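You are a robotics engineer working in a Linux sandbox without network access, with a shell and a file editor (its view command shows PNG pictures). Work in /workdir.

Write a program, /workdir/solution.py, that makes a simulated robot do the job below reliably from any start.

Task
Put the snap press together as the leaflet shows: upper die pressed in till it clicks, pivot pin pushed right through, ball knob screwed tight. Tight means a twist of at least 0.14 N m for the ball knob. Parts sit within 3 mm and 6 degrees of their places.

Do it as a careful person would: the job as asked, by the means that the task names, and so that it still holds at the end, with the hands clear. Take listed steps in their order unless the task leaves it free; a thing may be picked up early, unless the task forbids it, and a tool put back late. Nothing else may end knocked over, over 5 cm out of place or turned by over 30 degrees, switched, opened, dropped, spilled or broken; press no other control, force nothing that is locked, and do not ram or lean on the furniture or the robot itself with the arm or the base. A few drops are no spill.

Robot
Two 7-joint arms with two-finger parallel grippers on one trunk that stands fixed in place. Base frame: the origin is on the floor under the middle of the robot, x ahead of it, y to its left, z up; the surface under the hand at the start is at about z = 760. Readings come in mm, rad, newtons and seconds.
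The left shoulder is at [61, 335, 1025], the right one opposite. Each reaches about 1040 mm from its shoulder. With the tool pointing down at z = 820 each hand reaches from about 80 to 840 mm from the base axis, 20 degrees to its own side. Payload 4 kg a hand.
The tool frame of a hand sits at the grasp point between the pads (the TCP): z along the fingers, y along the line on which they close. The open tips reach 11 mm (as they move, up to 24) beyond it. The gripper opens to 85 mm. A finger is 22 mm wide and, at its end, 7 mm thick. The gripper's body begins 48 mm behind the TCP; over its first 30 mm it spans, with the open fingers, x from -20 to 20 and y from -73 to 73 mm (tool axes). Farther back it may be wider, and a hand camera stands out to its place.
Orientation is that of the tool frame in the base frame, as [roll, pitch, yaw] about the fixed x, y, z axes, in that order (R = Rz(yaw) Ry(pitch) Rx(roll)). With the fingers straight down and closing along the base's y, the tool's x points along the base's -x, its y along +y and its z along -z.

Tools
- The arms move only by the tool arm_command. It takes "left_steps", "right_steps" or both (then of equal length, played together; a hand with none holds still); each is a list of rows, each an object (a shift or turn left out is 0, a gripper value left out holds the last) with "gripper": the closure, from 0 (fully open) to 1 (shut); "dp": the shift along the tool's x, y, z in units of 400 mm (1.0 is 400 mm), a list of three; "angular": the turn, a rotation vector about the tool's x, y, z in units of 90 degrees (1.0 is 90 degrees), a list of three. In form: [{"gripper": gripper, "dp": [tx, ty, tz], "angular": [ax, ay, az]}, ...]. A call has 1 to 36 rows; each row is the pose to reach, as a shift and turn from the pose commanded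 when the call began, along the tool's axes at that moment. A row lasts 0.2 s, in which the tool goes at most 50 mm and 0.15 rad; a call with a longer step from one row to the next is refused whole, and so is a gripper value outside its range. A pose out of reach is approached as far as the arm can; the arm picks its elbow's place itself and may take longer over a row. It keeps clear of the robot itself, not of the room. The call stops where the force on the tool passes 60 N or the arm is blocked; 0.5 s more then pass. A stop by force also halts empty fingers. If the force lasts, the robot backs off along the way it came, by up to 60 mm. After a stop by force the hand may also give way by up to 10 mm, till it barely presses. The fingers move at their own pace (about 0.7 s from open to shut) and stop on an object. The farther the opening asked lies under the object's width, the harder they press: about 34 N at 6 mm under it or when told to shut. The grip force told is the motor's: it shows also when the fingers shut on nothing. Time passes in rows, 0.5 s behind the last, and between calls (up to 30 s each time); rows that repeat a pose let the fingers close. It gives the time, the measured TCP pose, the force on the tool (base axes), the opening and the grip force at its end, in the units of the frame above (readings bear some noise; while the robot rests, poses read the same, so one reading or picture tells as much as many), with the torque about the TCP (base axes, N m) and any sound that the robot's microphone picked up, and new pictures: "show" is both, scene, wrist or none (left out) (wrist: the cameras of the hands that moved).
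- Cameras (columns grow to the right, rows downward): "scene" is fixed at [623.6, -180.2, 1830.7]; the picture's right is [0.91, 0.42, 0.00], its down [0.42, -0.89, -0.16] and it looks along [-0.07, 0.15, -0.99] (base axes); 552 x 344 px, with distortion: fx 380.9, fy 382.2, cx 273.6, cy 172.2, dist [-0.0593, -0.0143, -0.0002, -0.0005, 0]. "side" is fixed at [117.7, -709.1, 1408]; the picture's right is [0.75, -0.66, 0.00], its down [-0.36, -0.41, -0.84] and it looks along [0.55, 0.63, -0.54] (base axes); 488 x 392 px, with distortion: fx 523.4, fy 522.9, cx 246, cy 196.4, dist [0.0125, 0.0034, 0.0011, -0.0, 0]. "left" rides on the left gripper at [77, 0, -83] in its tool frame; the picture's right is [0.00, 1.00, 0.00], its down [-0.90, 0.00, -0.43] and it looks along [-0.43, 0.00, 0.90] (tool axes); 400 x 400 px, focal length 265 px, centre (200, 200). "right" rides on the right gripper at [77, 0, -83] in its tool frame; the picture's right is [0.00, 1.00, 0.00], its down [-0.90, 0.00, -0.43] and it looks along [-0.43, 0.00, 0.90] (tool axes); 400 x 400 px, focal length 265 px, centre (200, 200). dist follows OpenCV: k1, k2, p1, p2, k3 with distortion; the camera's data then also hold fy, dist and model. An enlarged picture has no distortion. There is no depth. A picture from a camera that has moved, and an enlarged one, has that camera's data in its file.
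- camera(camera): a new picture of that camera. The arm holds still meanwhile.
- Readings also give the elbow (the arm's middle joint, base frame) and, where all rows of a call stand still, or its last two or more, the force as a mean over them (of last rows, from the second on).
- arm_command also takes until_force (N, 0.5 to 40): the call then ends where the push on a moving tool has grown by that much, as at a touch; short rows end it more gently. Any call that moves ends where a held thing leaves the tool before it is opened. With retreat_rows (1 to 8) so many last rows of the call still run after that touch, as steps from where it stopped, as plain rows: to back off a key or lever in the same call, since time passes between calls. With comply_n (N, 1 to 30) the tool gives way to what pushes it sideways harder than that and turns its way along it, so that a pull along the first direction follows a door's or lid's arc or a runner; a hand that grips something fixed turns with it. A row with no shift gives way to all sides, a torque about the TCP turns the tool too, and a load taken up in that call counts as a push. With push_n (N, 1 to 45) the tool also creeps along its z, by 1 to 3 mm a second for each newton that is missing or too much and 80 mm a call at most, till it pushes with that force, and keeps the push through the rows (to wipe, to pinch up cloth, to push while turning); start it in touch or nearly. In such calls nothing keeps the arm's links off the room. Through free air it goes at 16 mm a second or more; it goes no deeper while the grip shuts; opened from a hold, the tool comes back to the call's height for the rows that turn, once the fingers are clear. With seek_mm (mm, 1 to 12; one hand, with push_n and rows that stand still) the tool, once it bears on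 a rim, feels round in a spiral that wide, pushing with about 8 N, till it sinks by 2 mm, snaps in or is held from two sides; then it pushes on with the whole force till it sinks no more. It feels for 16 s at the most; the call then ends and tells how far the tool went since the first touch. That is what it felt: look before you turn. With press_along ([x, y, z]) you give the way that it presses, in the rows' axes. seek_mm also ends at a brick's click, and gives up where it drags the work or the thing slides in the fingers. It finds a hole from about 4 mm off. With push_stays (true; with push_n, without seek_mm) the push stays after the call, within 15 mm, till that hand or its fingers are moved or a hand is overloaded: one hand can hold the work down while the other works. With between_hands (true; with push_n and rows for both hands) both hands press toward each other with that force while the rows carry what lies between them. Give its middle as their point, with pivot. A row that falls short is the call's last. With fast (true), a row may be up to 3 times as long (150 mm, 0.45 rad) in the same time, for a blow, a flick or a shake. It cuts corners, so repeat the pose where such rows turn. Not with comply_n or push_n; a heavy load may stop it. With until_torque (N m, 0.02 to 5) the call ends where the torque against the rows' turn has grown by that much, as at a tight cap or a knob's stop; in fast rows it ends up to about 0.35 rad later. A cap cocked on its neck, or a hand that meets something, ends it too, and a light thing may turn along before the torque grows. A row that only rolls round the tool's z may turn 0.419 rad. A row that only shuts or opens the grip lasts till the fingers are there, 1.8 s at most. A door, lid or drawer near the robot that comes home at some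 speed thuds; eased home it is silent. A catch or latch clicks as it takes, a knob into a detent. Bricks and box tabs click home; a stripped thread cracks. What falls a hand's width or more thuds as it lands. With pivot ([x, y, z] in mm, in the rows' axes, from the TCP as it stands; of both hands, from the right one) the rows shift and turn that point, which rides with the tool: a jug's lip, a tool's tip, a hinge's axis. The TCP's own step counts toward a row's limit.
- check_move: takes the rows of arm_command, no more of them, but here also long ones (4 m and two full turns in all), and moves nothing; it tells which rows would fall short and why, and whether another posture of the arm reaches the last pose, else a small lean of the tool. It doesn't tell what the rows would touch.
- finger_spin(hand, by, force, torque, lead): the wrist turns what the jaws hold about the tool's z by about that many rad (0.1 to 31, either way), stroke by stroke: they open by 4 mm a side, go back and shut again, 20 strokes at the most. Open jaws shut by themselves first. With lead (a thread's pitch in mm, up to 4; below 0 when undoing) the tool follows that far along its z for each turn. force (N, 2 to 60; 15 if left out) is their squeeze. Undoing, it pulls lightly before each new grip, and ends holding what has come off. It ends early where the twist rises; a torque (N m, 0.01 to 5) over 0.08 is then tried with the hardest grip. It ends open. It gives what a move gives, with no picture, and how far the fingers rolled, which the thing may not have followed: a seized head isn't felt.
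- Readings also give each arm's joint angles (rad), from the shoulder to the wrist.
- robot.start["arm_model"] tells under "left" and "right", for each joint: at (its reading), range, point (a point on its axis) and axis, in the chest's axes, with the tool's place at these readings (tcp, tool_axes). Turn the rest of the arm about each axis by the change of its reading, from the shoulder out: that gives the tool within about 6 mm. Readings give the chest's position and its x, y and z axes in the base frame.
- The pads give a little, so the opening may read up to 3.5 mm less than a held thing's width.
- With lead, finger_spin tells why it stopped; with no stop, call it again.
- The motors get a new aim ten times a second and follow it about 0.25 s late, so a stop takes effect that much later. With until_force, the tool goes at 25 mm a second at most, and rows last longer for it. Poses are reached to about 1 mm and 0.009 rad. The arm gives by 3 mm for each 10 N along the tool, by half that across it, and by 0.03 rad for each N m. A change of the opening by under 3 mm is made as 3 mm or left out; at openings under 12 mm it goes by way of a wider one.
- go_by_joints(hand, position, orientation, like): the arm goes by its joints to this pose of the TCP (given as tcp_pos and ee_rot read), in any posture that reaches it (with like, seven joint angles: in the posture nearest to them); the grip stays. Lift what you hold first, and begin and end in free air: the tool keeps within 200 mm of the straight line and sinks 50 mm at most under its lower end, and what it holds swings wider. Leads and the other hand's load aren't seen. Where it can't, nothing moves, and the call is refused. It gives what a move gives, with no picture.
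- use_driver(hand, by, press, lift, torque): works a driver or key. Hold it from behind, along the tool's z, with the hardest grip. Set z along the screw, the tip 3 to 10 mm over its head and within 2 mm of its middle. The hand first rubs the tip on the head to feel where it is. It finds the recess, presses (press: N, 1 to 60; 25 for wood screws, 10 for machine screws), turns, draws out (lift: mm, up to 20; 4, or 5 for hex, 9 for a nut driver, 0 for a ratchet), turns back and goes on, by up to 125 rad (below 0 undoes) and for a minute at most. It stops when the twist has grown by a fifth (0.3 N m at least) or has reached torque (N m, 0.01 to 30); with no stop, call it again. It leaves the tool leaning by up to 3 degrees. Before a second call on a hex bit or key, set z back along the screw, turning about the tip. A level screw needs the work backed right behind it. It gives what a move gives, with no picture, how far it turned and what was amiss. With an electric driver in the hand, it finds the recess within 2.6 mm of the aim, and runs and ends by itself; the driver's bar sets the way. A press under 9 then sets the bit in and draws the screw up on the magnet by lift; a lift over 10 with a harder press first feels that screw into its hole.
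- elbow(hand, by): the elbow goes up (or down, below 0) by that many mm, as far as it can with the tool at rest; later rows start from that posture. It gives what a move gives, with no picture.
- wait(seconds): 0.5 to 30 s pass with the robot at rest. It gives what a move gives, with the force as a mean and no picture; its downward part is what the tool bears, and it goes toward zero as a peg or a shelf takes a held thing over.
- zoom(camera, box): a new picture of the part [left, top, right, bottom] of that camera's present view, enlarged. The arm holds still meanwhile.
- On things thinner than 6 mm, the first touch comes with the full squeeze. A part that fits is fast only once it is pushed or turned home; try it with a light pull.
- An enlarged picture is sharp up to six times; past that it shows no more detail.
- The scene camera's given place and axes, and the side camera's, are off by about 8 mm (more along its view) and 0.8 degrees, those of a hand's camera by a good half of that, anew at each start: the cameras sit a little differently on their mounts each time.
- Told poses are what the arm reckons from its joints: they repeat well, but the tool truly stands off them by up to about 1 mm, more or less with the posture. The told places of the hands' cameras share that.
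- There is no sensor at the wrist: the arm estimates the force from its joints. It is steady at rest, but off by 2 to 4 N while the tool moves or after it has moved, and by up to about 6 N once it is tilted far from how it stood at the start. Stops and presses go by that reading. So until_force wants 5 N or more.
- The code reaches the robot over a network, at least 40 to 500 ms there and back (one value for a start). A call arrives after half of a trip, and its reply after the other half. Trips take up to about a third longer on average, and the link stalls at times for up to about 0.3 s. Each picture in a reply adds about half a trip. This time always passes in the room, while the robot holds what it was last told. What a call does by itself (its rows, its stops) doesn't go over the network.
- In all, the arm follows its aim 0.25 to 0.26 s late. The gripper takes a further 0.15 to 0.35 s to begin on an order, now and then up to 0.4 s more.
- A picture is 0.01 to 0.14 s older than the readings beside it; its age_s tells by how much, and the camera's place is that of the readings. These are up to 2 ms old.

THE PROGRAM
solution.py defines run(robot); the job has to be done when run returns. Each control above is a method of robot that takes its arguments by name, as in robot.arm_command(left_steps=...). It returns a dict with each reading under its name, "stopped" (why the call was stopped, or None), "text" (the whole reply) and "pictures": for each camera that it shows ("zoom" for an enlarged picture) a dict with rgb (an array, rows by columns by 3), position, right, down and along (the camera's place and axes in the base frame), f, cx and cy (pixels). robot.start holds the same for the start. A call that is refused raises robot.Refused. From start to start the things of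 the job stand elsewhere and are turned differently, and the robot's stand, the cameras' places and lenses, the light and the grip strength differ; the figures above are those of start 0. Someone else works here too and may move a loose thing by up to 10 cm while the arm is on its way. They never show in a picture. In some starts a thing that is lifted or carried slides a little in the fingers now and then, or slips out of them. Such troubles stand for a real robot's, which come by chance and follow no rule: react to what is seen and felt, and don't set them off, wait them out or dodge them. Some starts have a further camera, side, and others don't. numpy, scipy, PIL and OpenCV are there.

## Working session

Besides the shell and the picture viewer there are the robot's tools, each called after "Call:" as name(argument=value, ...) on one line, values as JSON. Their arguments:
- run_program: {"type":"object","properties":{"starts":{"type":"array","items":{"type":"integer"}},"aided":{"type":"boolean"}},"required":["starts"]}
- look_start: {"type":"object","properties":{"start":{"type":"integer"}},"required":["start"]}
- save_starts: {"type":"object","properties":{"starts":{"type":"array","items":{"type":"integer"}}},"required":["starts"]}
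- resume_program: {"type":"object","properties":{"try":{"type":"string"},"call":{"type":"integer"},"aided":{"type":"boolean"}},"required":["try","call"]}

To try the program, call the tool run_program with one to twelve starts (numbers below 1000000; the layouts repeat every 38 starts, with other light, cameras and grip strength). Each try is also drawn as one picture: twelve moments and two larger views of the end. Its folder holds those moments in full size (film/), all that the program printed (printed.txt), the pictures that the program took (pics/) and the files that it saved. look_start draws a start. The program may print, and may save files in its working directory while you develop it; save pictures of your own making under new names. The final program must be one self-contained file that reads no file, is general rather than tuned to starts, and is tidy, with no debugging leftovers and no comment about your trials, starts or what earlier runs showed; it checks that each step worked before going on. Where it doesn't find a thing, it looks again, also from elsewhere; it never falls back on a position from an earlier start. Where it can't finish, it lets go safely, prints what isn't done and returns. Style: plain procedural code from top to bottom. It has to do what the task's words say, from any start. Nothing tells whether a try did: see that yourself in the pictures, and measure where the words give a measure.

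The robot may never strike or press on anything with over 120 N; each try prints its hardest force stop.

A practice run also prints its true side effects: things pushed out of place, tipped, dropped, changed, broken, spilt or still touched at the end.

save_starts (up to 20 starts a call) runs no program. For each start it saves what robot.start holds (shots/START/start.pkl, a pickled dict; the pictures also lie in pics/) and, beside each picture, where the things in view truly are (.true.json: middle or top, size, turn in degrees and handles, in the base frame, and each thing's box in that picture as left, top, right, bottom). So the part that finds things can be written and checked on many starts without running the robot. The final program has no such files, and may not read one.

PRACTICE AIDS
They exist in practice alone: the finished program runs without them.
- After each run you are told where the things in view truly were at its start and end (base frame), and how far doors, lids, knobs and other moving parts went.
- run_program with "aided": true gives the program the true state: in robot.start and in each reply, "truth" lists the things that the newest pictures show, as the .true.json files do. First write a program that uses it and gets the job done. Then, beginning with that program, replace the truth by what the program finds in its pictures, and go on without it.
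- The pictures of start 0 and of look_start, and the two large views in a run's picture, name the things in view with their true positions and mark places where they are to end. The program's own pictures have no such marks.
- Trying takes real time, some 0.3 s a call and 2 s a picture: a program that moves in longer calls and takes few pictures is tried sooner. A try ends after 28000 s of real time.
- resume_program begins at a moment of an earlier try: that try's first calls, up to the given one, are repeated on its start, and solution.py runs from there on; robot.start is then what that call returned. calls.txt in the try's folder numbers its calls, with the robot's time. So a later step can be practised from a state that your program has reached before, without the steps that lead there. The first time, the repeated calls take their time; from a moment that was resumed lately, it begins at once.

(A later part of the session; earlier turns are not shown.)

```bash
cd /workdir/dev; wc -l p*.py dbg.py b.sh; cat b.sh; cat p1_shapes.py
```

```text
  190 p1_shapes.py
  365 p2_arm.py
  139 p3a_take.py
  353 p3b_see.py
  151 p3c_find.py
  148 p4_plan.py
  220 p5_job.py
   94 dbg.py
    8 b.sh
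 1668 total
#!/bin/bash
# b.sh            : development build;  b.sh RUN CALL : build that resumes from runs/RUN/state_CALL.pkl;  b.sh final
cd /workdir/dev; F="p1_shapes.py p2_arm.py p3a_take.py p3b_see.py p3c_find.py p4_plan.py p5_job.py"
if [ "$1" = final ]; then cat $F > ../solution.py; exit; fi
cat $F dbg.py > ../solution.py
if [ -n "$1" ]; then echo "STATE = '$(base64 -w0 ../runs/$1/state_$2.pkl)'; CALL = $2" >> ../solution.py; fi
if [ -n "$3" ]; then cat $3 >> ../solution.py; fi
python3 -m pyflakes ../solution.py 2>/dev/null; python3 -c "exec(open('../solution.py').read())"
"""Put the snap press together as its leaflet shows.

Poses are 4 x 4 matrices, lengths are in mm. Every thing is a few convex solids; the same
solids serve to find it in the pictures and to keep the arms clear of it.
"""
import itertools

import cv2
import numpy as np
from scipy.sparse.csgraph import dijkstra
from scipy.spatial import ConvexHull
from scipy.spatial.distance import cdist
from scipy.spatial.transform import Rotation

TABLE = 760.0
HANDS = ("left", "right")
OTHER = {"left": "right", "right": "left"}
SIDE = {"left": 1, "right": -1}

link = {}      # the robot and its newest readings
arms = {}      # hand -> its kinematic model
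eyes = {}      # camera -> correction of its told pose
things = {}    # name -> pose of each thing that stands on the table
fitted = {}    # name -> pose, in the frame's axes, of each part that is in the press
held = {}      # hand -> (name, pose in the tool's axes, width between the pads)
chance = np.random.default_rng(0)


class Setback(Exception):
    """A step went amiss and has to be taken up again."""


# ---------------------------------------------------------------- poses

inv = np.linalg.inv
norm = np.linalg.norm


def shift(x=0.0, y=0.0, z=0.0):
    pose = np.eye(4)
    pose[:3, 3] = x, y, z
    return pose


def spin(vector):
    pose = np.eye(4)
    pose[:3, :3] = Rotation.from_rotvec(vector).as_matrix()
    return pose


def turn(axis, degrees):
    return spin(np.eye(3)["xyz".index(axis)] * np.radians(degrees))


def unit(vector):
    return vector / norm(vector, axis=-1, keepdims=True)


def placed(pose, points):
    """The points, carried by a pose or by each of a stack of poses."""
    return np.asarray(points, float) @ pose[..., :3, :3].swapaxes(-1, -2) + pose[..., None, :3, 3]


def rotation_of(pose):
    return Rotation.from_matrix(pose[..., :3, :3]).as_rotvec()


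def heading(pose):
    return np.degrees(np.arctan2(pose[1, 0], pose[0, 0]))


def degrees_between(a, b):
    return np.degrees(np.arccos(np.clip(np.sum(a * b, -1), -1, 1)))


def raised(pose, height):
    return shift(z=height) @ pose


# ---------------------------------------------------------------- shapes

DIAGONALS = unit(np.array([d for d in itertools.product((-1.0, 0, 1), repeat=3) if any(d)]))
UP = (0, 0, 1)


def circle(radius, z, count=36):
    angle = np.arange(count) * 2 * np.pi / count
    return np.c_[radius * np.cos(angle), radius * np.sin(angle), np.full(count, float(z))]


def lathe(*profile, count=36):
    return np.vstack([circle(radius, z, count) for radius, z in profile])


def grid(xs, ys, zs):
    return np.array(list(itertools.product(*map(np.atleast_1d, (xs, ys, zs)))), float)


def oblong(x0, x1, y0, y1, z):
    return np.array([(x0, y0, z), (x1, y0, z), (x1, y1, z), (x0, y1, z)], float)


def slab(core, radius, z0, z1, fillet):
    """A polygon grown by radius and drawn out along z, with rounded rims."""
    profile = [(radius - fillet * (1 - np.cos(a)), z) for a in np.radians([0, 30, 60, 90])
               for z in (z0 + fillet * (1 - np.sin(a)), z1 - fillet * (1 - np.sin(a)))]
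    core = np.c_[np.array(core, float)[:, :2], np.zeros(len(core))]
    return (core[:, None] + lathe(*profile, count=24)).reshape(-1, 3)


def on_edge(points):
    """A shape drawn in x and y, stood up into x and z."""
    return points[:, [0, 2, 1]]


def solid(points):
    hull = ConvexHull(points)
    points = points[hull.vertices]
    normals = unit(np.unique(np.r_[hull.equations[:, :3], DIAGONALS].round(2), axis=0))
    low, high = points.min(0), points.max(0)
    return {"points": points, "normals": normals, "reach": (points @ normals.T).max(0), "low": low, "high": high,
            "middle": np.r_[(low + high) / 2, 1], "radius": norm(points - (low + high) / 2, axis=1).max()}


def shape(solids, lines=()):
    """Convex solids, and closed lines (with the way that they face) that show on them."""
    return {"solids": [solid(points) for points in solids], "lines": lines}


# The frame's origin is on the table under the ram; x points to the column, -y to the pin's head.
ANVIL, GUIDE_TOP, FORK_FLOOR, FORK_TOP, CHEEK = 39.5, 151.8, 197.0, 223.0, 16.0
PIVOT = np.array([85.3, 0, 208.2])
STUD = -184.8
COLUMN_CORES = ([(19, 116.8), (75, 109), (75, 155.9), (19, 148.8)],
                [(59.3, 160), (65.6, 194), (108.3, 194), (111.6, 123), (69, 94), (55, 113)],
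                [(68.5, 110), (71.5, 19), (123.7, 19), (111, 127)], [(56, 19), (75, 43), (90, 19)])
CHEEK_CORE = oblong(68.7, 107.4, 200.6, 219.4, 0)
LEVER_SIDE = np.array([(19, 11, 0), (19, -10.5, 0), (-105, -10.5, 0), (-178, 0, 0), (-178, 11, 0)], float)
BALL = [(17.8 * np.cos(a), 19 + 17.8 * np.sin(a)) for a in np.radians(np.linspace(-30, 88, 11))]

SHAPES = {
    "frame": shape(
        [slab(oblong(-52.5, 112.8, -27.6, 27.6, 0), 22.3, 1.6, 19.2, 3.4),
         lathe((21.8, 19.2), (17.9, ANVIL)),
         slab(oblong(-12.6, 12.6, -12.6, 12.6, 0), 8.3, 112.2, GUIDE_TOP, 1.5),
         lathe((20.75, GUIDE_TOP), (20.75, 155), (20.25, 155.5)),
         *[on_edge(slab(core, 3, -15.8, 15.8, 3)) for core in COLUMN_CORES],
         on_edge(slab(CHEEK_CORE, 3.6, 7, CHEEK, 0.5)),
         on_edge(slab(CHEEK_CORE, 3.6, -CHEEK, -7, 0.5))],
        [(circle(4.7, ANVIL), UP), (circle(17.6, ANVIL), UP), (circle(17.9, 155.5), UP),
         (oblong(-8.4, 8.4, -8.4, 8.4, GUIDE_TOP), UP),
         (on_edge(circle(4.4, CHEEK)) + PIVOT, (0, 1, 0)), (on_edge(circle(4.4, -CHEEK)) + PIVOT, (0, -1, 0))]),
    "lower die": shape([lathe((11.5, 14.3), (11.9, 14.7), (11.9, 30.6), (11.5, 31)), lathe((4, 0), (4.7, 0.8), (4.7, 14.3))],
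                       [(circle(11.5, 31), UP)]),
    "spring": shape([lathe((14.3, 0), (15.6, 1.3), (15.6, 30.7), (14.3, 32))]),
    "ram": shape([lathe((15, 80), (16.5, 81.5), (16.5, 90.2), (13.7, 93)), grid((-7.9, 7.9), (-7.9, 7.9), (0, 80))],
                 [(circle(14.6, 93), UP)] + [(grid(7.9 * x, 7.9 * y, (0, 80)), (0.4 * x, 0.4 * y, 0)) for x in (-1, 1) for y in (-1, 1)]),
    "upper die": shape([lathe((10.3, 0), (11, 0.7), (11, 14.8), (10.5, 15.3)), lathe((4, 15.3), (4, 23), (2.8, 24.5))],
                       [(circle(10.6, 15.3), UP)]),
    "lever": shape(
        [on_edge(np.r_[LEVER_SIDE + (0, 0, 5.8), LEVER_SIDE - (0, 0, 5.8)]),
         lathe((7.2, 0.5), (8.6, 2), (8.6, 10), (7.6, 11)) + (STUD, 0, 0),
         lathe((3.85, 11), (3.85, 22), (3.1, 23)) + (STUD, 0, 0)],
        [(oblong(-178, 18, -5.6, 5.6, 11), UP),
         (on_edge(circle(4.2, 5.8)), (0, 1, 0)), (on_edge(circle(4.2, -5.8)), (0, -1, 0))]),
    "pin": shape([lathe((8.3, 0), (8.95, 0.7), (8.95, 10.9), (7.85, 12)), lathe((2.7, -38), (3.85, -35.3), (3.85, 0))]),
    "knob": shape([lathe((10.5, 0), *BALL)]),
    "rack": shape([slab(oblong(-64, 64, -22, 22, 0), 6, 0, 26, 0.5)], [(oblong(-69.5, 69.5, -27.5, 27.5, 26), UP)]),
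    "cradle": shape([grid((-20, 20), (-20, 20), (0, 19))]),
    "leaflet": shape([np.r_[grid((-210, 210), -96, (0, 4)), grid((-210, 210), (54, 58), 265)], grid((-210, 210), (-90, 96), (0, 4))]),
}

SEATS = {
    "lower die": shift(z=25),
    "spring": shift(z=GUIDE_TOP),
    "ram": shift(z=FORK_FLOOR - 93),
    "upper die": shift(z=FORK_FLOOR - 93 - 15.3),
    "lever": shift(*PIVOT),
    "pin": shift(*PIVOT) @ shift(y=-CHEEK) @ turn("x", 90),
    "knob": shift(*PIVOT) @ shift(STUD, 0, 11),
}


def scene(without=()):
    """All that stands on the table, as name -> pose."""
    poses = dict(things)
    poses.update({name: things["frame"] @ pose for name, pose in fitted.items()})
    return {name: pose for name, pose in poses.items() if name not in without}
```

```bash
cd /workdir/dev; cat p2_arm.py p3a_take.py
```

```text
# ---------------------------------------------------------------- the robot's body

CAMERA = shift(77, 0, -83) @ turn("y", -25.45) @ turn("z", 90)
DOWN = turn("y", 180)
SWIVELS = np.radians([-40, -20, 0, 15, 30, 45, 60, 80])


def tip(width):
    """How far the fingertips reach beyond the TCP at this opening."""
    return np.sqrt(57 ** 2 - (width / 2 - 5.5) ** 2) - 33


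def hand_balls(width):
    """The gripper as balls (x, y, z, radius) in the tool's axes."""
    y, z = width / 2, tip(width)
    knuckle, elbow = np.array([0, y + 23, z - 50]), np.array([0, 56 + width / 11, -66 - width / 4])
    finger = [(grid((-7.5, -2.5, 2.5, 7.5), y + 3.5, z - np.arange(3.5, 36, 5)), 3.5),
              (grid(0, y + 6.7, z - np.arange(11, 40, 6)), 7),
              (grid((-7, 7), y + np.array([7, 15, 23]), z - 46), 7.5),
              (np.linspace(knuckle, elbow, 4)[1:], 14)]
    finger += [(np.linspace((x, y + 7, z - 62), (x, 14, -76), 3), 8) for x in (-11.5, 11.5)]
    body = [(grid(0, (-22, 0, 22), (-69, -88)), 22), (circle(27, -112, 8), 14),
            (grid(0, 0, np.arange(-130, -260, -30)), 42), (grid(-42, (-5, 5), (-95, -112)), 17),
            (grid(82, (-4, 4), -99), 23), (grid(55, 0, -115), 12), (grid(60, (-30, 0, 30), -150), 25)]
    parts = finger + [(points * (1, -1, 1), radius) for points, radius in finger] + body
    return np.vstack([np.c_[points, np.full(len(points), radius)] for points, radius in parts])


def part_balls(name, pose):
    """A part as small balls along the edges of its solids' boxes."""
    balls = []
    for piece in SHAPES[name]["solids"]:
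        low, high = piece["low"], piece["high"]
        radius = min(high - low) / 2
        axes = [np.linspace(a + radius, b - radius, 1 + int((b - a - 1.5 * radius) // radius)) for a, b in zip(low, high)]
        centres = placed(pose, grid(*axes))
        balls.append(np.c_[centres, np.full(len(centres), radius * 1.2)])
    return np.vstack(balls)


def load_arm(model, chest):
    arm = {"at": np.array(model["at"]), "range": np.array(model["range"]), "axis": unit(np.array(model["axis"])),
           "point": np.array(model["point"]) + chest, "tool": shift(*(np.array(model["tcp"]) + chest))}
    arm["tool"][:3, :3] = Rotation.from_matrix(np.array(model["tool_axes"]).T).as_matrix()
    tool, points, axes = (value[0] for value in forward(arm, np.zeros(7)))
    arm.update(shoulder=points[1], lengths=np.diff(np.r_[points[[1, 3, 5], 2], tool[2, 3]]),
               signs=axes.sum(1).round(), upright=tool[:3, :3])
    return arm


def forward(arm, angles):
    """Tool poses, and points and axes of the joints, for a stack of postures."""
    angles = np.atleast_2d(angles)
    pose = np.tile(np.eye(4), (len(angles), 1, 1))
    points, axes = [], []
    for point, axis, change in zip(arm["point"], arm["axis"], (angles - arm["at"]).T):
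        points.append(pose[:, :3, :3] @ point + pose[:, :3, 3])
        axes.append(pose[:, :3, :3] @ axis)
        pose[:, :3, :3] = pose[:, :3, :3] @ Rotation.from_rotvec(change[:, None] * axis).as_matrix()
        pose[:, :3, 3] = points[-1] - pose[:, :3, :3] @ point
    return pose @ arm["tool"], np.stack(points, 1), np.stack(axes, 1)


def exact_posture(hand, pose, angles):
    """The posture next to the given one that puts the tool at the pose."""
    arm = arms[hand]
    for _ in range(12):
        tool, points, axes = (value[0] for value in forward(arm, angles))
        error = np.r_[(pose[:3, 3] - tool[:3, 3]) / 300, rotation_of(pose @ inv(tool))]
        rates = np.c_[np.cross(axes, tool[:3, 3] - points) / 300, axes]
        step = rates @ np.linalg.solve(rates.T @ rates + 1e-3 * np.eye(6), error)
        angles = np.clip(angles + step / max(1, 2 * abs(step).max()), *(arm["range"] + (0.04, -0.04)).T)
    return angles


def ball_joint(rotation):
    """Both ways to make a rotation from turns about z, y and z."""
    first = np.arctan2(rotation[..., 1, 2], rotation[..., 0, 2])
    second = np.arccos(np.clip(rotation[..., 2, 2], -1, 1))
    third = np.arctan2(rotation[..., 2, 1], -rotation[..., 2, 0])
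    other = [first - np.copysign(np.pi, first), -second, third - np.copysign(np.pi, third)]
    return np.stack([first, second, third], -1), np.stack(other, -1)


def all_postures(hand, poses):
    """For each pose: angles [..., swivel, branch, 7], elbows, wrist, and whether it is in reach."""
    arm = arms[hand]
    upper, fore, last = arm["lengths"]
    wrist = (poses[..., :3, 3] - last * poses[..., :3, 2])[..., None, :]
    span = norm(wrist - arm["shoulder"], axis=-1, keepdims=True)
    along = (wrist - arm["shoulder"]) / span
    sideways = unit(np.cross(UP, along))
    out = np.cos(SWIVELS)[:, None] * np.cross(along, sideways) + SIDE[hand] * np.sin(SWIVELS)[:, None] * sideways
    cosine = np.clip((upper ** 2 + span ** 2 - fore ** 2) / (2 * upper * span), -0.9999, 0.9999)
    u = cosine * along + np.sqrt(1 - cosine ** 2) * out
    elbow = arm["shoulder"] + upper * u
    v = unit(wrist - elbow)
    hinge = np.cross(out, along)
    shoulders = ball_joint(np.stack([np.cross(hinge, u), hinge, u], -1))
    wrists = ball_joint(np.stack([np.cross(hinge, v), hinge, v], -2) @ (poses[..., None, :3, :3] @ arm["upright"].T))
    bend = np.radians(degrees_between(u, v))[..., None]
    angles = np.stack([np.concatenate([s, bend, w], -1) for s in shoulders for w in wrists], -2)
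    return angles * arm["signs"], elbow, wrist, span[..., 0, 0] < upper + fore - 6


def arm_balls(hand, elbow, wrist):
    """Upper arm and forearm as balls, with some room to spare."""
    shoulder = arms[hand]["shoulder"]
    centres = [shoulder + (elbow - shoulder) * t for t in (0.4, 0.55, 0.7, 0.85)]
    centres += [elbow + (wrist - elbow) * t for t in (0, 0.2, 0.4, 0.6, 0.8, 1)]
    return np.stack(centres, -2), np.array([62.0] * 5 + [56.0] * 5)


def tool_balls(hand):
    """The gripper as it is now, with what it holds."""
    balls = hand_balls(opening(hand))
    return np.r_[balls, part_balls(*held[hand][:2])] if hand in held else balls


def body_balls(hand, angles, balls):
    tools, points, _ = forward(arms[hand], angles)
    centres, radii = arm_balls(hand, points[:, 3], points[:, 5])
    return np.concatenate([centres, placed(tools, balls[:, :3])], 1), np.r_[radii, balls[:, 3]]


def room_gap(centres, radii, obstacles, far=40.0):
    """The least gap between each set of balls and the table or the obstacles."""
    points = centres.reshape(-1, 3)
    radii = np.broadcast_to(radii, centres.shape[:-1]).ravel()
    gaps = np.minimum(points[:, 2] - TABLE - radii, far)
    for name, pose in obstacles.items():
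        solids = SHAPES[name]["solids"]
        corners = placed(pose, np.vstack([grid(*zip(piece["low"], piece["high"])) for piece in solids]))
        near = np.flatnonzero(points[:, 2] - radii - far < corners[:, 2].max())
        near = near[np.maximum(corners.min(0) - points[near], points[near] - corners.max(0)).max(1) < radii[near] + far]
        local = placed(inv(pose), points[near])
        for piece in solids:
            close = np.maximum(piece["low"] - local, local - piece["high"]).max(1) - radii[near] < gaps[near]
            index = near[close]
            depth = (local[close] @ piece["normals"].T - piece["reach"]).max(1)
            gaps[index] = np.minimum(gaps[index], depth - radii[index])
    return gaps.reshape(centres.shape[:-1]).min(-1)


def ball_gap(centres, radii, others, far=40.0):
    """The least gap between each set of balls and some other balls (x, y, z, radius)."""
    points = centres.reshape(-1, 3)
    radii = np.broadcast_to(radii, centres.shape[:-1]).ravel()
    gaps = np.full(len(points), far)
    for group in (others[others[:, 3] < 12], others[others[:, 3] >= 12]):
        if len(group):
            low, high = (group[:, :3] - group[:, 3:]).min(0), (group[:, :3] + group[:, 3:]).max(0)
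            near = np.flatnonzero(np.maximum(low - points, points - high).max(1) < radii + far)
            gaps[near] = np.minimum(gaps[near], (cdist(points[near], group[:, :3]) - group[:, 3]).min(1) - radii[near])
    return gaps.reshape(centres.shape[:-1]).min(-1)


def robot_balls(hand, other_angles=None):
    """What this hand's arm must keep clear of: the trunk's post, both arms' feet and the other arm."""
    feet = [np.c_[grid(*arms[side]["shoulder"][:2], np.arange(780, 1050, 60)), np.full(5, 58)] for side in HANDS]
    post = np.c_[grid(0, 0, np.arange(780, 1700, 50)), np.full(19, 55)]
    other = OTHER[hand]
    centres, radii = body_balls(other, posture(other) if other_angles is None else other_angles, tool_balls(other))
    return np.vstack(feet + [post, np.c_[centres[0], radii]])


def best_postures(hand, paths, obstacles, others):
    """For each path of tool poses, its easiest first posture and that one's strain (inf if there is none)."""
    angles, elbow, wrist, in_reach = all_postures(hand, paths)
    low, high = arms[hand]["range"].T
    margin = np.minimum(angles - low, high - angles).min(-1)
    centres, radii = arm_balls(hand, elbow, wrist)
    gap = np.minimum(room_gap(centres, radii, obstacles), ball_gap(centres, radii, others))[..., None]
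    strain = (np.maximum(0, 0.5 - margin) * 4 + np.maximum(0, 0.6 - abs(angles[..., 5])) * 4
              + np.maximum(0, 0.75 - angles[..., 3]) * 4 + np.maximum(0, 30 - gap) / 30
              + 0.3 * abs(SWIVELS - 0.3)[:, None] + 0.3 * (angles[..., 1] < 0))
    strain[(margin < 0.12) | (gap < 0) | ~in_reach[..., None, None]] = np.inf
    jumps = abs(np.diff(angles, axis=1)).max(-1).max(1, initial=0)
    strain = np.where(jumps < 1.2, strain.max(1) + 0.5 * jumps, np.inf).reshape(len(paths), -1)
    first = angles[:, 0].reshape(len(paths), -1, 7)
    pick = (strain + 0.06 * abs(first - posture(hand)).sum(-1)).argmin(1)
    rows = np.arange(len(paths))
    return first[rows, pick], strain[rows, pick]


# ---------------------------------------------------------------- readings and moves

def call(control, **arguments):
    """Use a control of the robot; note its readings and sounds, and whether a hand has lost its part."""
    reply = getattr(link["robot"], control)(**arguments)
    link.update({key: value for key, value in reply.items() if key.startswith(HANDS)})
    link["heard"] += "".join(line for line in reply["text"].splitlines() if line.startswith("heard"))
    for hand, (name, carried, width) in list(held.items()):
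        if opening(hand) < max(width - 5, 3):
            del held[hand]
            things[name] = shift(*middle_of(name, tool(hand) @ carried)[:2]) @ laid(name, LEVEL)
            raise Setback(f"the {name} slipped out of the fingers")
    return reply


def tool(hand):
    pose = shift(*link[hand + "_tcp_pos"])
    pose[:3, :3] = Rotation.from_euler("xyz", link[hand + "_ee_rot"]).as_matrix()
    return pose


def posture(hand):
    return np.array(link[hand + "_joint angles"])


def opening(hand):
    return link[hand + "_opening"]


def force(hand):
    return np.array(link[hand + "_ft_force"])


def follow(hand, changes, **options):
    """Move the tool through poses given in its own axes, one in each row."""
    rows = [{"dp": list(change[:3, 3] / 400), "angular": list(rotation_of(change) * 2 / np.pi)} for change in changes]
    return call("arm_command", **{hand + "_steps": rows}, **options)


def glide(hand, goal, step, **options):
    """Move the tool straight to the goal, by about step mm a row."""
    change = inv(tool(hand)) @ goal
    way, angle = change[:3, 3], rotation_of(change)
    count = int(np.clip(np.ceil(max(norm(way) / step, norm(angle) / min(0.09, step / 100))), 1, 36))
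    return follow(hand, [shift(*way * t) @ spin(angle * t) for t in np.arange(1, count + 1) / count], **options)


def short_of(hand, goal):
    return norm(tool(hand)[:3, 3] - goal[:3, 3])


def settle(hand, goal, within=2.0):
    """Move straight to the goal through free air, and correct till the tool is there."""
    for _ in range(5):
        if glide(hand, goal, 10)["stopped"]:
            raise Setback(f"the {hand} arm was stopped on its way")
        if short_of(hand, goal) < within and norm(rotation_of(inv(goal) @ tool(hand))) < within / 50:
            return
    if short_of(hand, goal) > within + 3:
        raise Setback(f"the {hand} arm fell short")


def ease(hand, goal, step, limit=8):
    """Move straight to the goal till something resists; gives how far short of it the tool is."""
    for _ in range(4):
        before = short_of(hand, goal)
        if not glide(hand, goal, step, until_force=limit)["stopped"] or not 1.5 < short_of(hand, goal) < before - 3:
            break
    return short_of(hand, goal)


def set_jaws(hand, width):
    call("arm_command", **{hand + "_steps": [{"gripper": float(np.clip(1 - width / 85, 0, 1))}] * 2})
    return opening(hand)


def find_way(hand, start, goal, obstacles):
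    """Postures from start to goal between which the arm can swing freely, or None."""
    balls, others = tool_balls(hand), robot_balls(hand)

    def gaps(angles):
        centres, radii = body_balls(hand, angles, balls)
        return np.minimum(room_gap(centres, radii, obstacles), ball_gap(centres, radii, others))

    ends = np.array([start, goal])
    end_gaps = gaps(ends)

    def free(angles):
        away = abs(angles[:, None] - ends).max(-1)
        return gaps(angles) >= np.minimum(24, (end_gaps - 2 + 40 * away).min(1))

    nodes = [start, goal]
    for angles, pose in zip(ends, forward(arms[hand], ends)[0]):
        nodes += [exact_posture(hand, raised(pose, up) @ shift(z=-back), angles)
                  for up, back in ((70, 0), (0, 70), (160, 30), (280, 0))]
    nodes += list(start + chance.random((70, 1)) * (goal - start) + chance.normal(0, 0.45, (70, 7)))
    nodes = np.clip(nodes, *(arms[hand]["range"] + (0.1, -0.1)).T)
    nodes = np.r_[ends, nodes[2:][free(nodes[2:])]]
    weights = (1.5, 1.5, 1, 1, 0.6, 0.6, 0.3)
    lengths = cdist(nodes * weights, nodes * weights) + 0.1
    cleared = set()
    for _ in range(250):
        before = dijkstra(lengths, indices=1, return_predecessors=True)[1]
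        if before[0] < 0:
            break
        way = [0]
        while way[-1] != 1:
            way.append(before[way[-1]])
        for a, b in zip(way, way[1:]):
            if (a, b) not in cleared:
                if not free(np.linspace(nodes[a], nodes[b], 3 + int(norm((nodes[a] - nodes[b]) * weights) / 0.04))).all():
                    lengths[a, b] = lengths[b, a] = 0
                    break
                cleared.add((a, b))
        else:
            return nodes[way]
    return None


def short_swings(hand, start, goal):
    """Ends of swings so short that the tool's way in each is nearly straight."""
    middle = (start + goal) / 2
    a, b, c = forward(arms[hand], [start, middle, goal])[0][:, :3, 3]
    if norm(b - (a + c) / 2) < 18 and abs(goal - start).max() < 1.6:
        return [goal]
    return short_swings(hand, start, middle) + short_swings(hand, middle, goal)


def travel(hand, pose, angles):
    """Bring the tool to a pose in free air, in the given posture, round all that is in the way."""
    goal = exact_posture(hand, pose, angles)
    for _ in range(4):
        way = find_way(hand, posture(hand), goal, scene())
        if way is None:
            continue
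        stops = [stop for a, b in zip(way, way[1:]) for stop in short_swings(hand, a, b)]
        poses = list(forward(arms[hand], stops)[0][:-1]) + [pose]
        try:
            for stop, there in zip(stops, poses):
                reply = call("go_by_joints", hand=hand, position=list(there[:3, 3]), like=list(stop),
                             orientation=list(Rotation.from_matrix(there[:3, :3]).as_euler("xyz")))
                if reply["stopped"]:
                    break
            else:
                return True
        except link["robot"].Refused:
            continue
    return False


def rate_paths(hand, paths, bodies, obstacles, least, others):
    """Cost (inf if it can't be done) and first posture for each path of tool poses; bodies has the tool's balls at each pose."""
    cost, angles = np.full(len(paths), np.inf), np.zeros((len(paths), 7))
    good = np.flatnonzero(all_postures(hand, paths)[3].all(1))
    gap = np.full(len(paths), np.inf)
    for k, balls in enumerate(bodies):
        centres = placed(paths[good, k], balls[:, :3])
        gap[good] = np.minimum(gap[good], room_gap(centres, balls[:, 3], obstacles, least + 6))
        gap[good] = np.minimum(gap[good], ball_gap(centres, balls[:, 3], others, least + 6))
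        good = good[gap[good] > least]
    if len(good):
        angles[good], strain = best_postures(hand, paths[good], obstacles, others)
        cost[good] = strain + np.maximum(0, least + 5 - gap[good]) / 3
    return cost, angles


def go_to_best(hand, poses, extra):
    """Travel to the easiest of these poses; gives whether it got to one."""
    cost, angles = rate_paths(hand, poses[:, None], [tool_balls(hand)], scene(), 18, robot_balls(hand))
    cost = cost + extra + 0.1 * abs(angles - posture(hand)).sum(1)
    return any(travel(hand, poses[best], angles[best]) for best in np.argsort(cost)[:3] if np.isfinite(cost[best]))


def wake(robot):
    link.update(robot.start, robot=robot, heard="")
    for hand in HANDS:
        arms[hand] = load_arm(robot.start["arm_model"][hand], np.array(robot.start["chest position"]))
    eyes.update({camera: np.eye(4) for camera in robot.start["pictures"]})




# ---------------------------------------------------------------- taking pictures

WORK_AREA = grid(np.arange(300, 851, 50), np.arange(-400, 401, 50), TABLE)


def told_pose(picture):
    pose = shift(*picture["position"])
    pose[:3, :3] = Rotation.from_matrix(np.array([picture[key] for key in ("right", "down", "along")]).T).as_matrix()
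    return pose


def whole_robot():
    centres, radii = zip(*(body_balls(hand, posture(hand), hand_balls(opening(hand))) for hand in HANDS))
    return np.c_[np.concatenate(centres, 1)[0], np.concatenate(radii)]


def enlarged(camera, box):
    picture = call("zoom", camera=camera, box=[float(edge) for edge in box])["pictures"]["zoom"]
    return {"camera": camera, "told": told_pose(picture), "f": picture["f"], "rgb": picture["rgb"],
            "centre": np.array([picture["cx"], picture["cy"]]), "robot": whole_robot(), "nudge": np.eye(4)}


def eye_of(view):
    return view["told"] @ eyes[view["camera"]] @ view["nudge"]


def pixels(view, points):
    local = placed(inv(eye_of(view)), points)
    return view["centre"] - 0.5 + view["f"] * local[..., :2] / np.maximum(local[..., 2:], 1)


def shoot(hand, points, margin):
    """A picture by the hand's camera that just takes in these points."""
    local = placed(inv(tool(hand) @ CAMERA @ eyes[hand]), points)
    spots = 200 + 265 * local[:, :2] / np.maximum(local[:, 2:], 1)
    half = np.clip(np.ptp(spots, axis=0).max() / 2 + 265 * margin / max(local[:, 2].mean(), 1), 34, 200)
    middle = np.clip((spots.min(0) + spots.max(0)) / 2, half, 400 - half)
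    return enlarged(hand, np.r_[middle - half, middle + half])


def ball_shade(eye, points, balls):
    """How far the line from the eye to each point stays off each ball."""
    rays, centres = points - eye, balls[:, :3] - eye
    lengths = norm(rays, axis=-1, keepdims=True)
    along = rays / lengths @ centres.T
    nearest = np.clip(along, 0, lengths)
    return np.sqrt(np.maximum((centres ** 2).sum(1) - 2 * nearest * along + nearest ** 2, 0)) - balls[:, 3]


def solid_shade(eye, points, piece, skip):
    """Whether a solid hides each point from the eye, not counting the last skip mm."""
    rays = unit(eye - points)
    room, closing = piece["reach"] - 0.15 - points @ piece["normals"].T, rays @ piece["normals"].T
    crossing = room / np.where(abs(closing) < 1e-9, 1e-9, closing)
    enter = np.where(closing <= -1e-9, crossing, skip).max(1)
    leave = np.where(closing > -1e-9, crossing, norm(eye - points, axis=1, keepdims=True)).min(1)
    return leave > enter


def hidden(eye, points, poses, skip, own=None):
    """Whether any solid but their own hides each of the points from the eye."""
    pieces = [(pose, piece) for name, pose in poses.items() for piece in SHAPES[name]["solids"] if piece is not own]
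    balls = np.array([np.r_[(pose @ piece["middle"])[:3], piece["radius"]] for pose, piece in pieces]).reshape(-1, 4)
    shaded = np.zeros(len(points), bool)
    for (pose, piece), near in zip(pieces, (ball_shade(eye, points, balls) < 0).T):
        near = near & ~shaded
        if near.any():
            shaded[near] = solid_shade(placed(inv(pose), [eye])[0], placed(inv(pose), points[near]), piece, skip)
    return shaded


def park(hand):
    """Take the hand out of the other's way and out of the scene camera's view."""
    eye = told_pose(link["pictures"]["scene"])[:3, 3]
    spots = np.array([shift(x, SIDE[hand] * y, z) @ turn("z", angle) @ DOWN
                      for x, y, z in ((340, 480, 1100), (220, 600, 1050), (330, 650, 1020)) for angle in range(0, 360, 60)])
    angles = best_postures(hand, spots[:, None], scene(), robot_balls(hand))[0]
    centres, radii = body_balls(hand, angles, tool_balls(hand))
    shade = [np.mean(ball_shade(eye, WORK_AREA, np.c_[balls, radii]).min(1) < 10) for balls in centres]
    if norm(spots[:, :3, 3] - tool(hand)[:3, 3], axis=1).min() > 20:
        go_to_best(hand, spots, 30 * np.array(shade))
    arms[hand].setdefault("parked", posture(hand))


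def overview(zoom=3):
    """The scene camera's picture of the work area, put together from enlarged ones."""
    whole = call("camera", camera="scene")["pictures"]["scene"]
    height, width = whole["rgb"].shape[:2]
    size = (width * zoom, height * zoom)
    view = {"camera": "scene", "told": told_pose(whole), "f": whole["f"] * zoom, "robot": whole_robot(),
            "centre": np.array([whole["cx"], whole["cy"]]) * zoom, "nudge": np.eye(4)}

    def lens(f, centre):
        return np.array([[f, 0, centre[0] - 0.5], [0, f, centre[1] - 0.5], [0, 0, 1]])

    wide = lens(whole["f"], (whole["cx"], whole["cy"]))
    wide[1, 1] = whole.get("fy", whole["f"])
    maps = cv2.initUndistortRectifyMap(wide, np.array(whole.get("dist", np.zeros(5))), None,
                                       lens(view["f"], view["centre"]), size, cv2.CV_32FC1)
    rgb = cv2.remap(whole["rgb"], *maps, cv2.INTER_CUBIC).astype(np.float32)
    tiles = np.floor(pixels(view, WORK_AREA) / (width, height)).astype(int)
    for column, row in itertools.product(range(zoom), repeat=2):
        if (tiles == (column, row)).all(1).sum() > 2:
            part = enlarged("scene", np.array([column * width, row * height, (column + 1) * width, (row + 1) * height]) / zoom)
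            warp = lens(view["f"], view["centre"]) @ (inv(view["told"]) @ part["told"])[:3, :3] @ inv(lens(part["f"], part["centre"]))
            sharp = cv2.warpPerspective(part["rgb"], warp, size, borderMode=cv2.BORDER_REPLICATE).astype(np.float32)
            inside = cv2.warpPerspective(np.ones((height, width), np.uint8), warp, size, flags=cv2.INTER_NEAREST) > 0
            rgb[inside] = sharp[inside] * np.median((rgb[inside] + 1) / (sharp[inside] + 1), axis=0)
    view["rgb"] = rgb.clip(0, 255).astype(np.uint8)
    return view


def go_and_look(hand, points, distances, slopes=(35, 50, 65, 80), unlike=(), prefer=None):
    """Bring the hand's camera where it sees these points, from another side than the views in unlike."""
    points = np.asarray(points, float)
    middle = points.mean(0)
    cameras = np.array([shift(*middle) @ turn("z", side) @ turn("y", 90 + slope) @ turn("z", roll - 90) @ shift(z=-distance)
                        for side in range(0, 360, 20) for slope in slopes for distance in distances
                        for roll in (0, 90, 180, 270)])
    poses = cameras @ inv(CAMERA)
    poses = poses[all_postures(hand, poses)[3]]
    other = OTHER[hand]
    centres, radii = body_balls(other, posture(other), hand_balls(opening(other)))
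    spots, index = np.unique((poses @ CAMERA)[:, :3, 3].round(1), axis=0, return_inverse=True)
    extra = np.zeros(len(spots))
    for k, eye in enumerate(spots):
        extra[k] = 6 * np.mean(hidden(eye, points, scene(), 25) | (ball_shade(eye, points, np.c_[centres[0], radii]).min(1) < 0))
        for view in unlike:
            apart = degrees_between(unit(middle - eye), unit(middle - eye_of(view)[:3, 3]))
            extra[k] += 4 * max(0, 1 - min(apart, 180 - apart) / 55)
        if prefer is not None:
            extra[k] += prefer(unit(middle - eye))
    return len(poses) > 0 and go_to_best(hand, poses, extra[index.ravel()])


def corners(name, pose):
    return placed(pose, np.vstack([grid(*zip(piece["low"], piece["high"])) for piece in SHAPES[name]["solids"]]))
```

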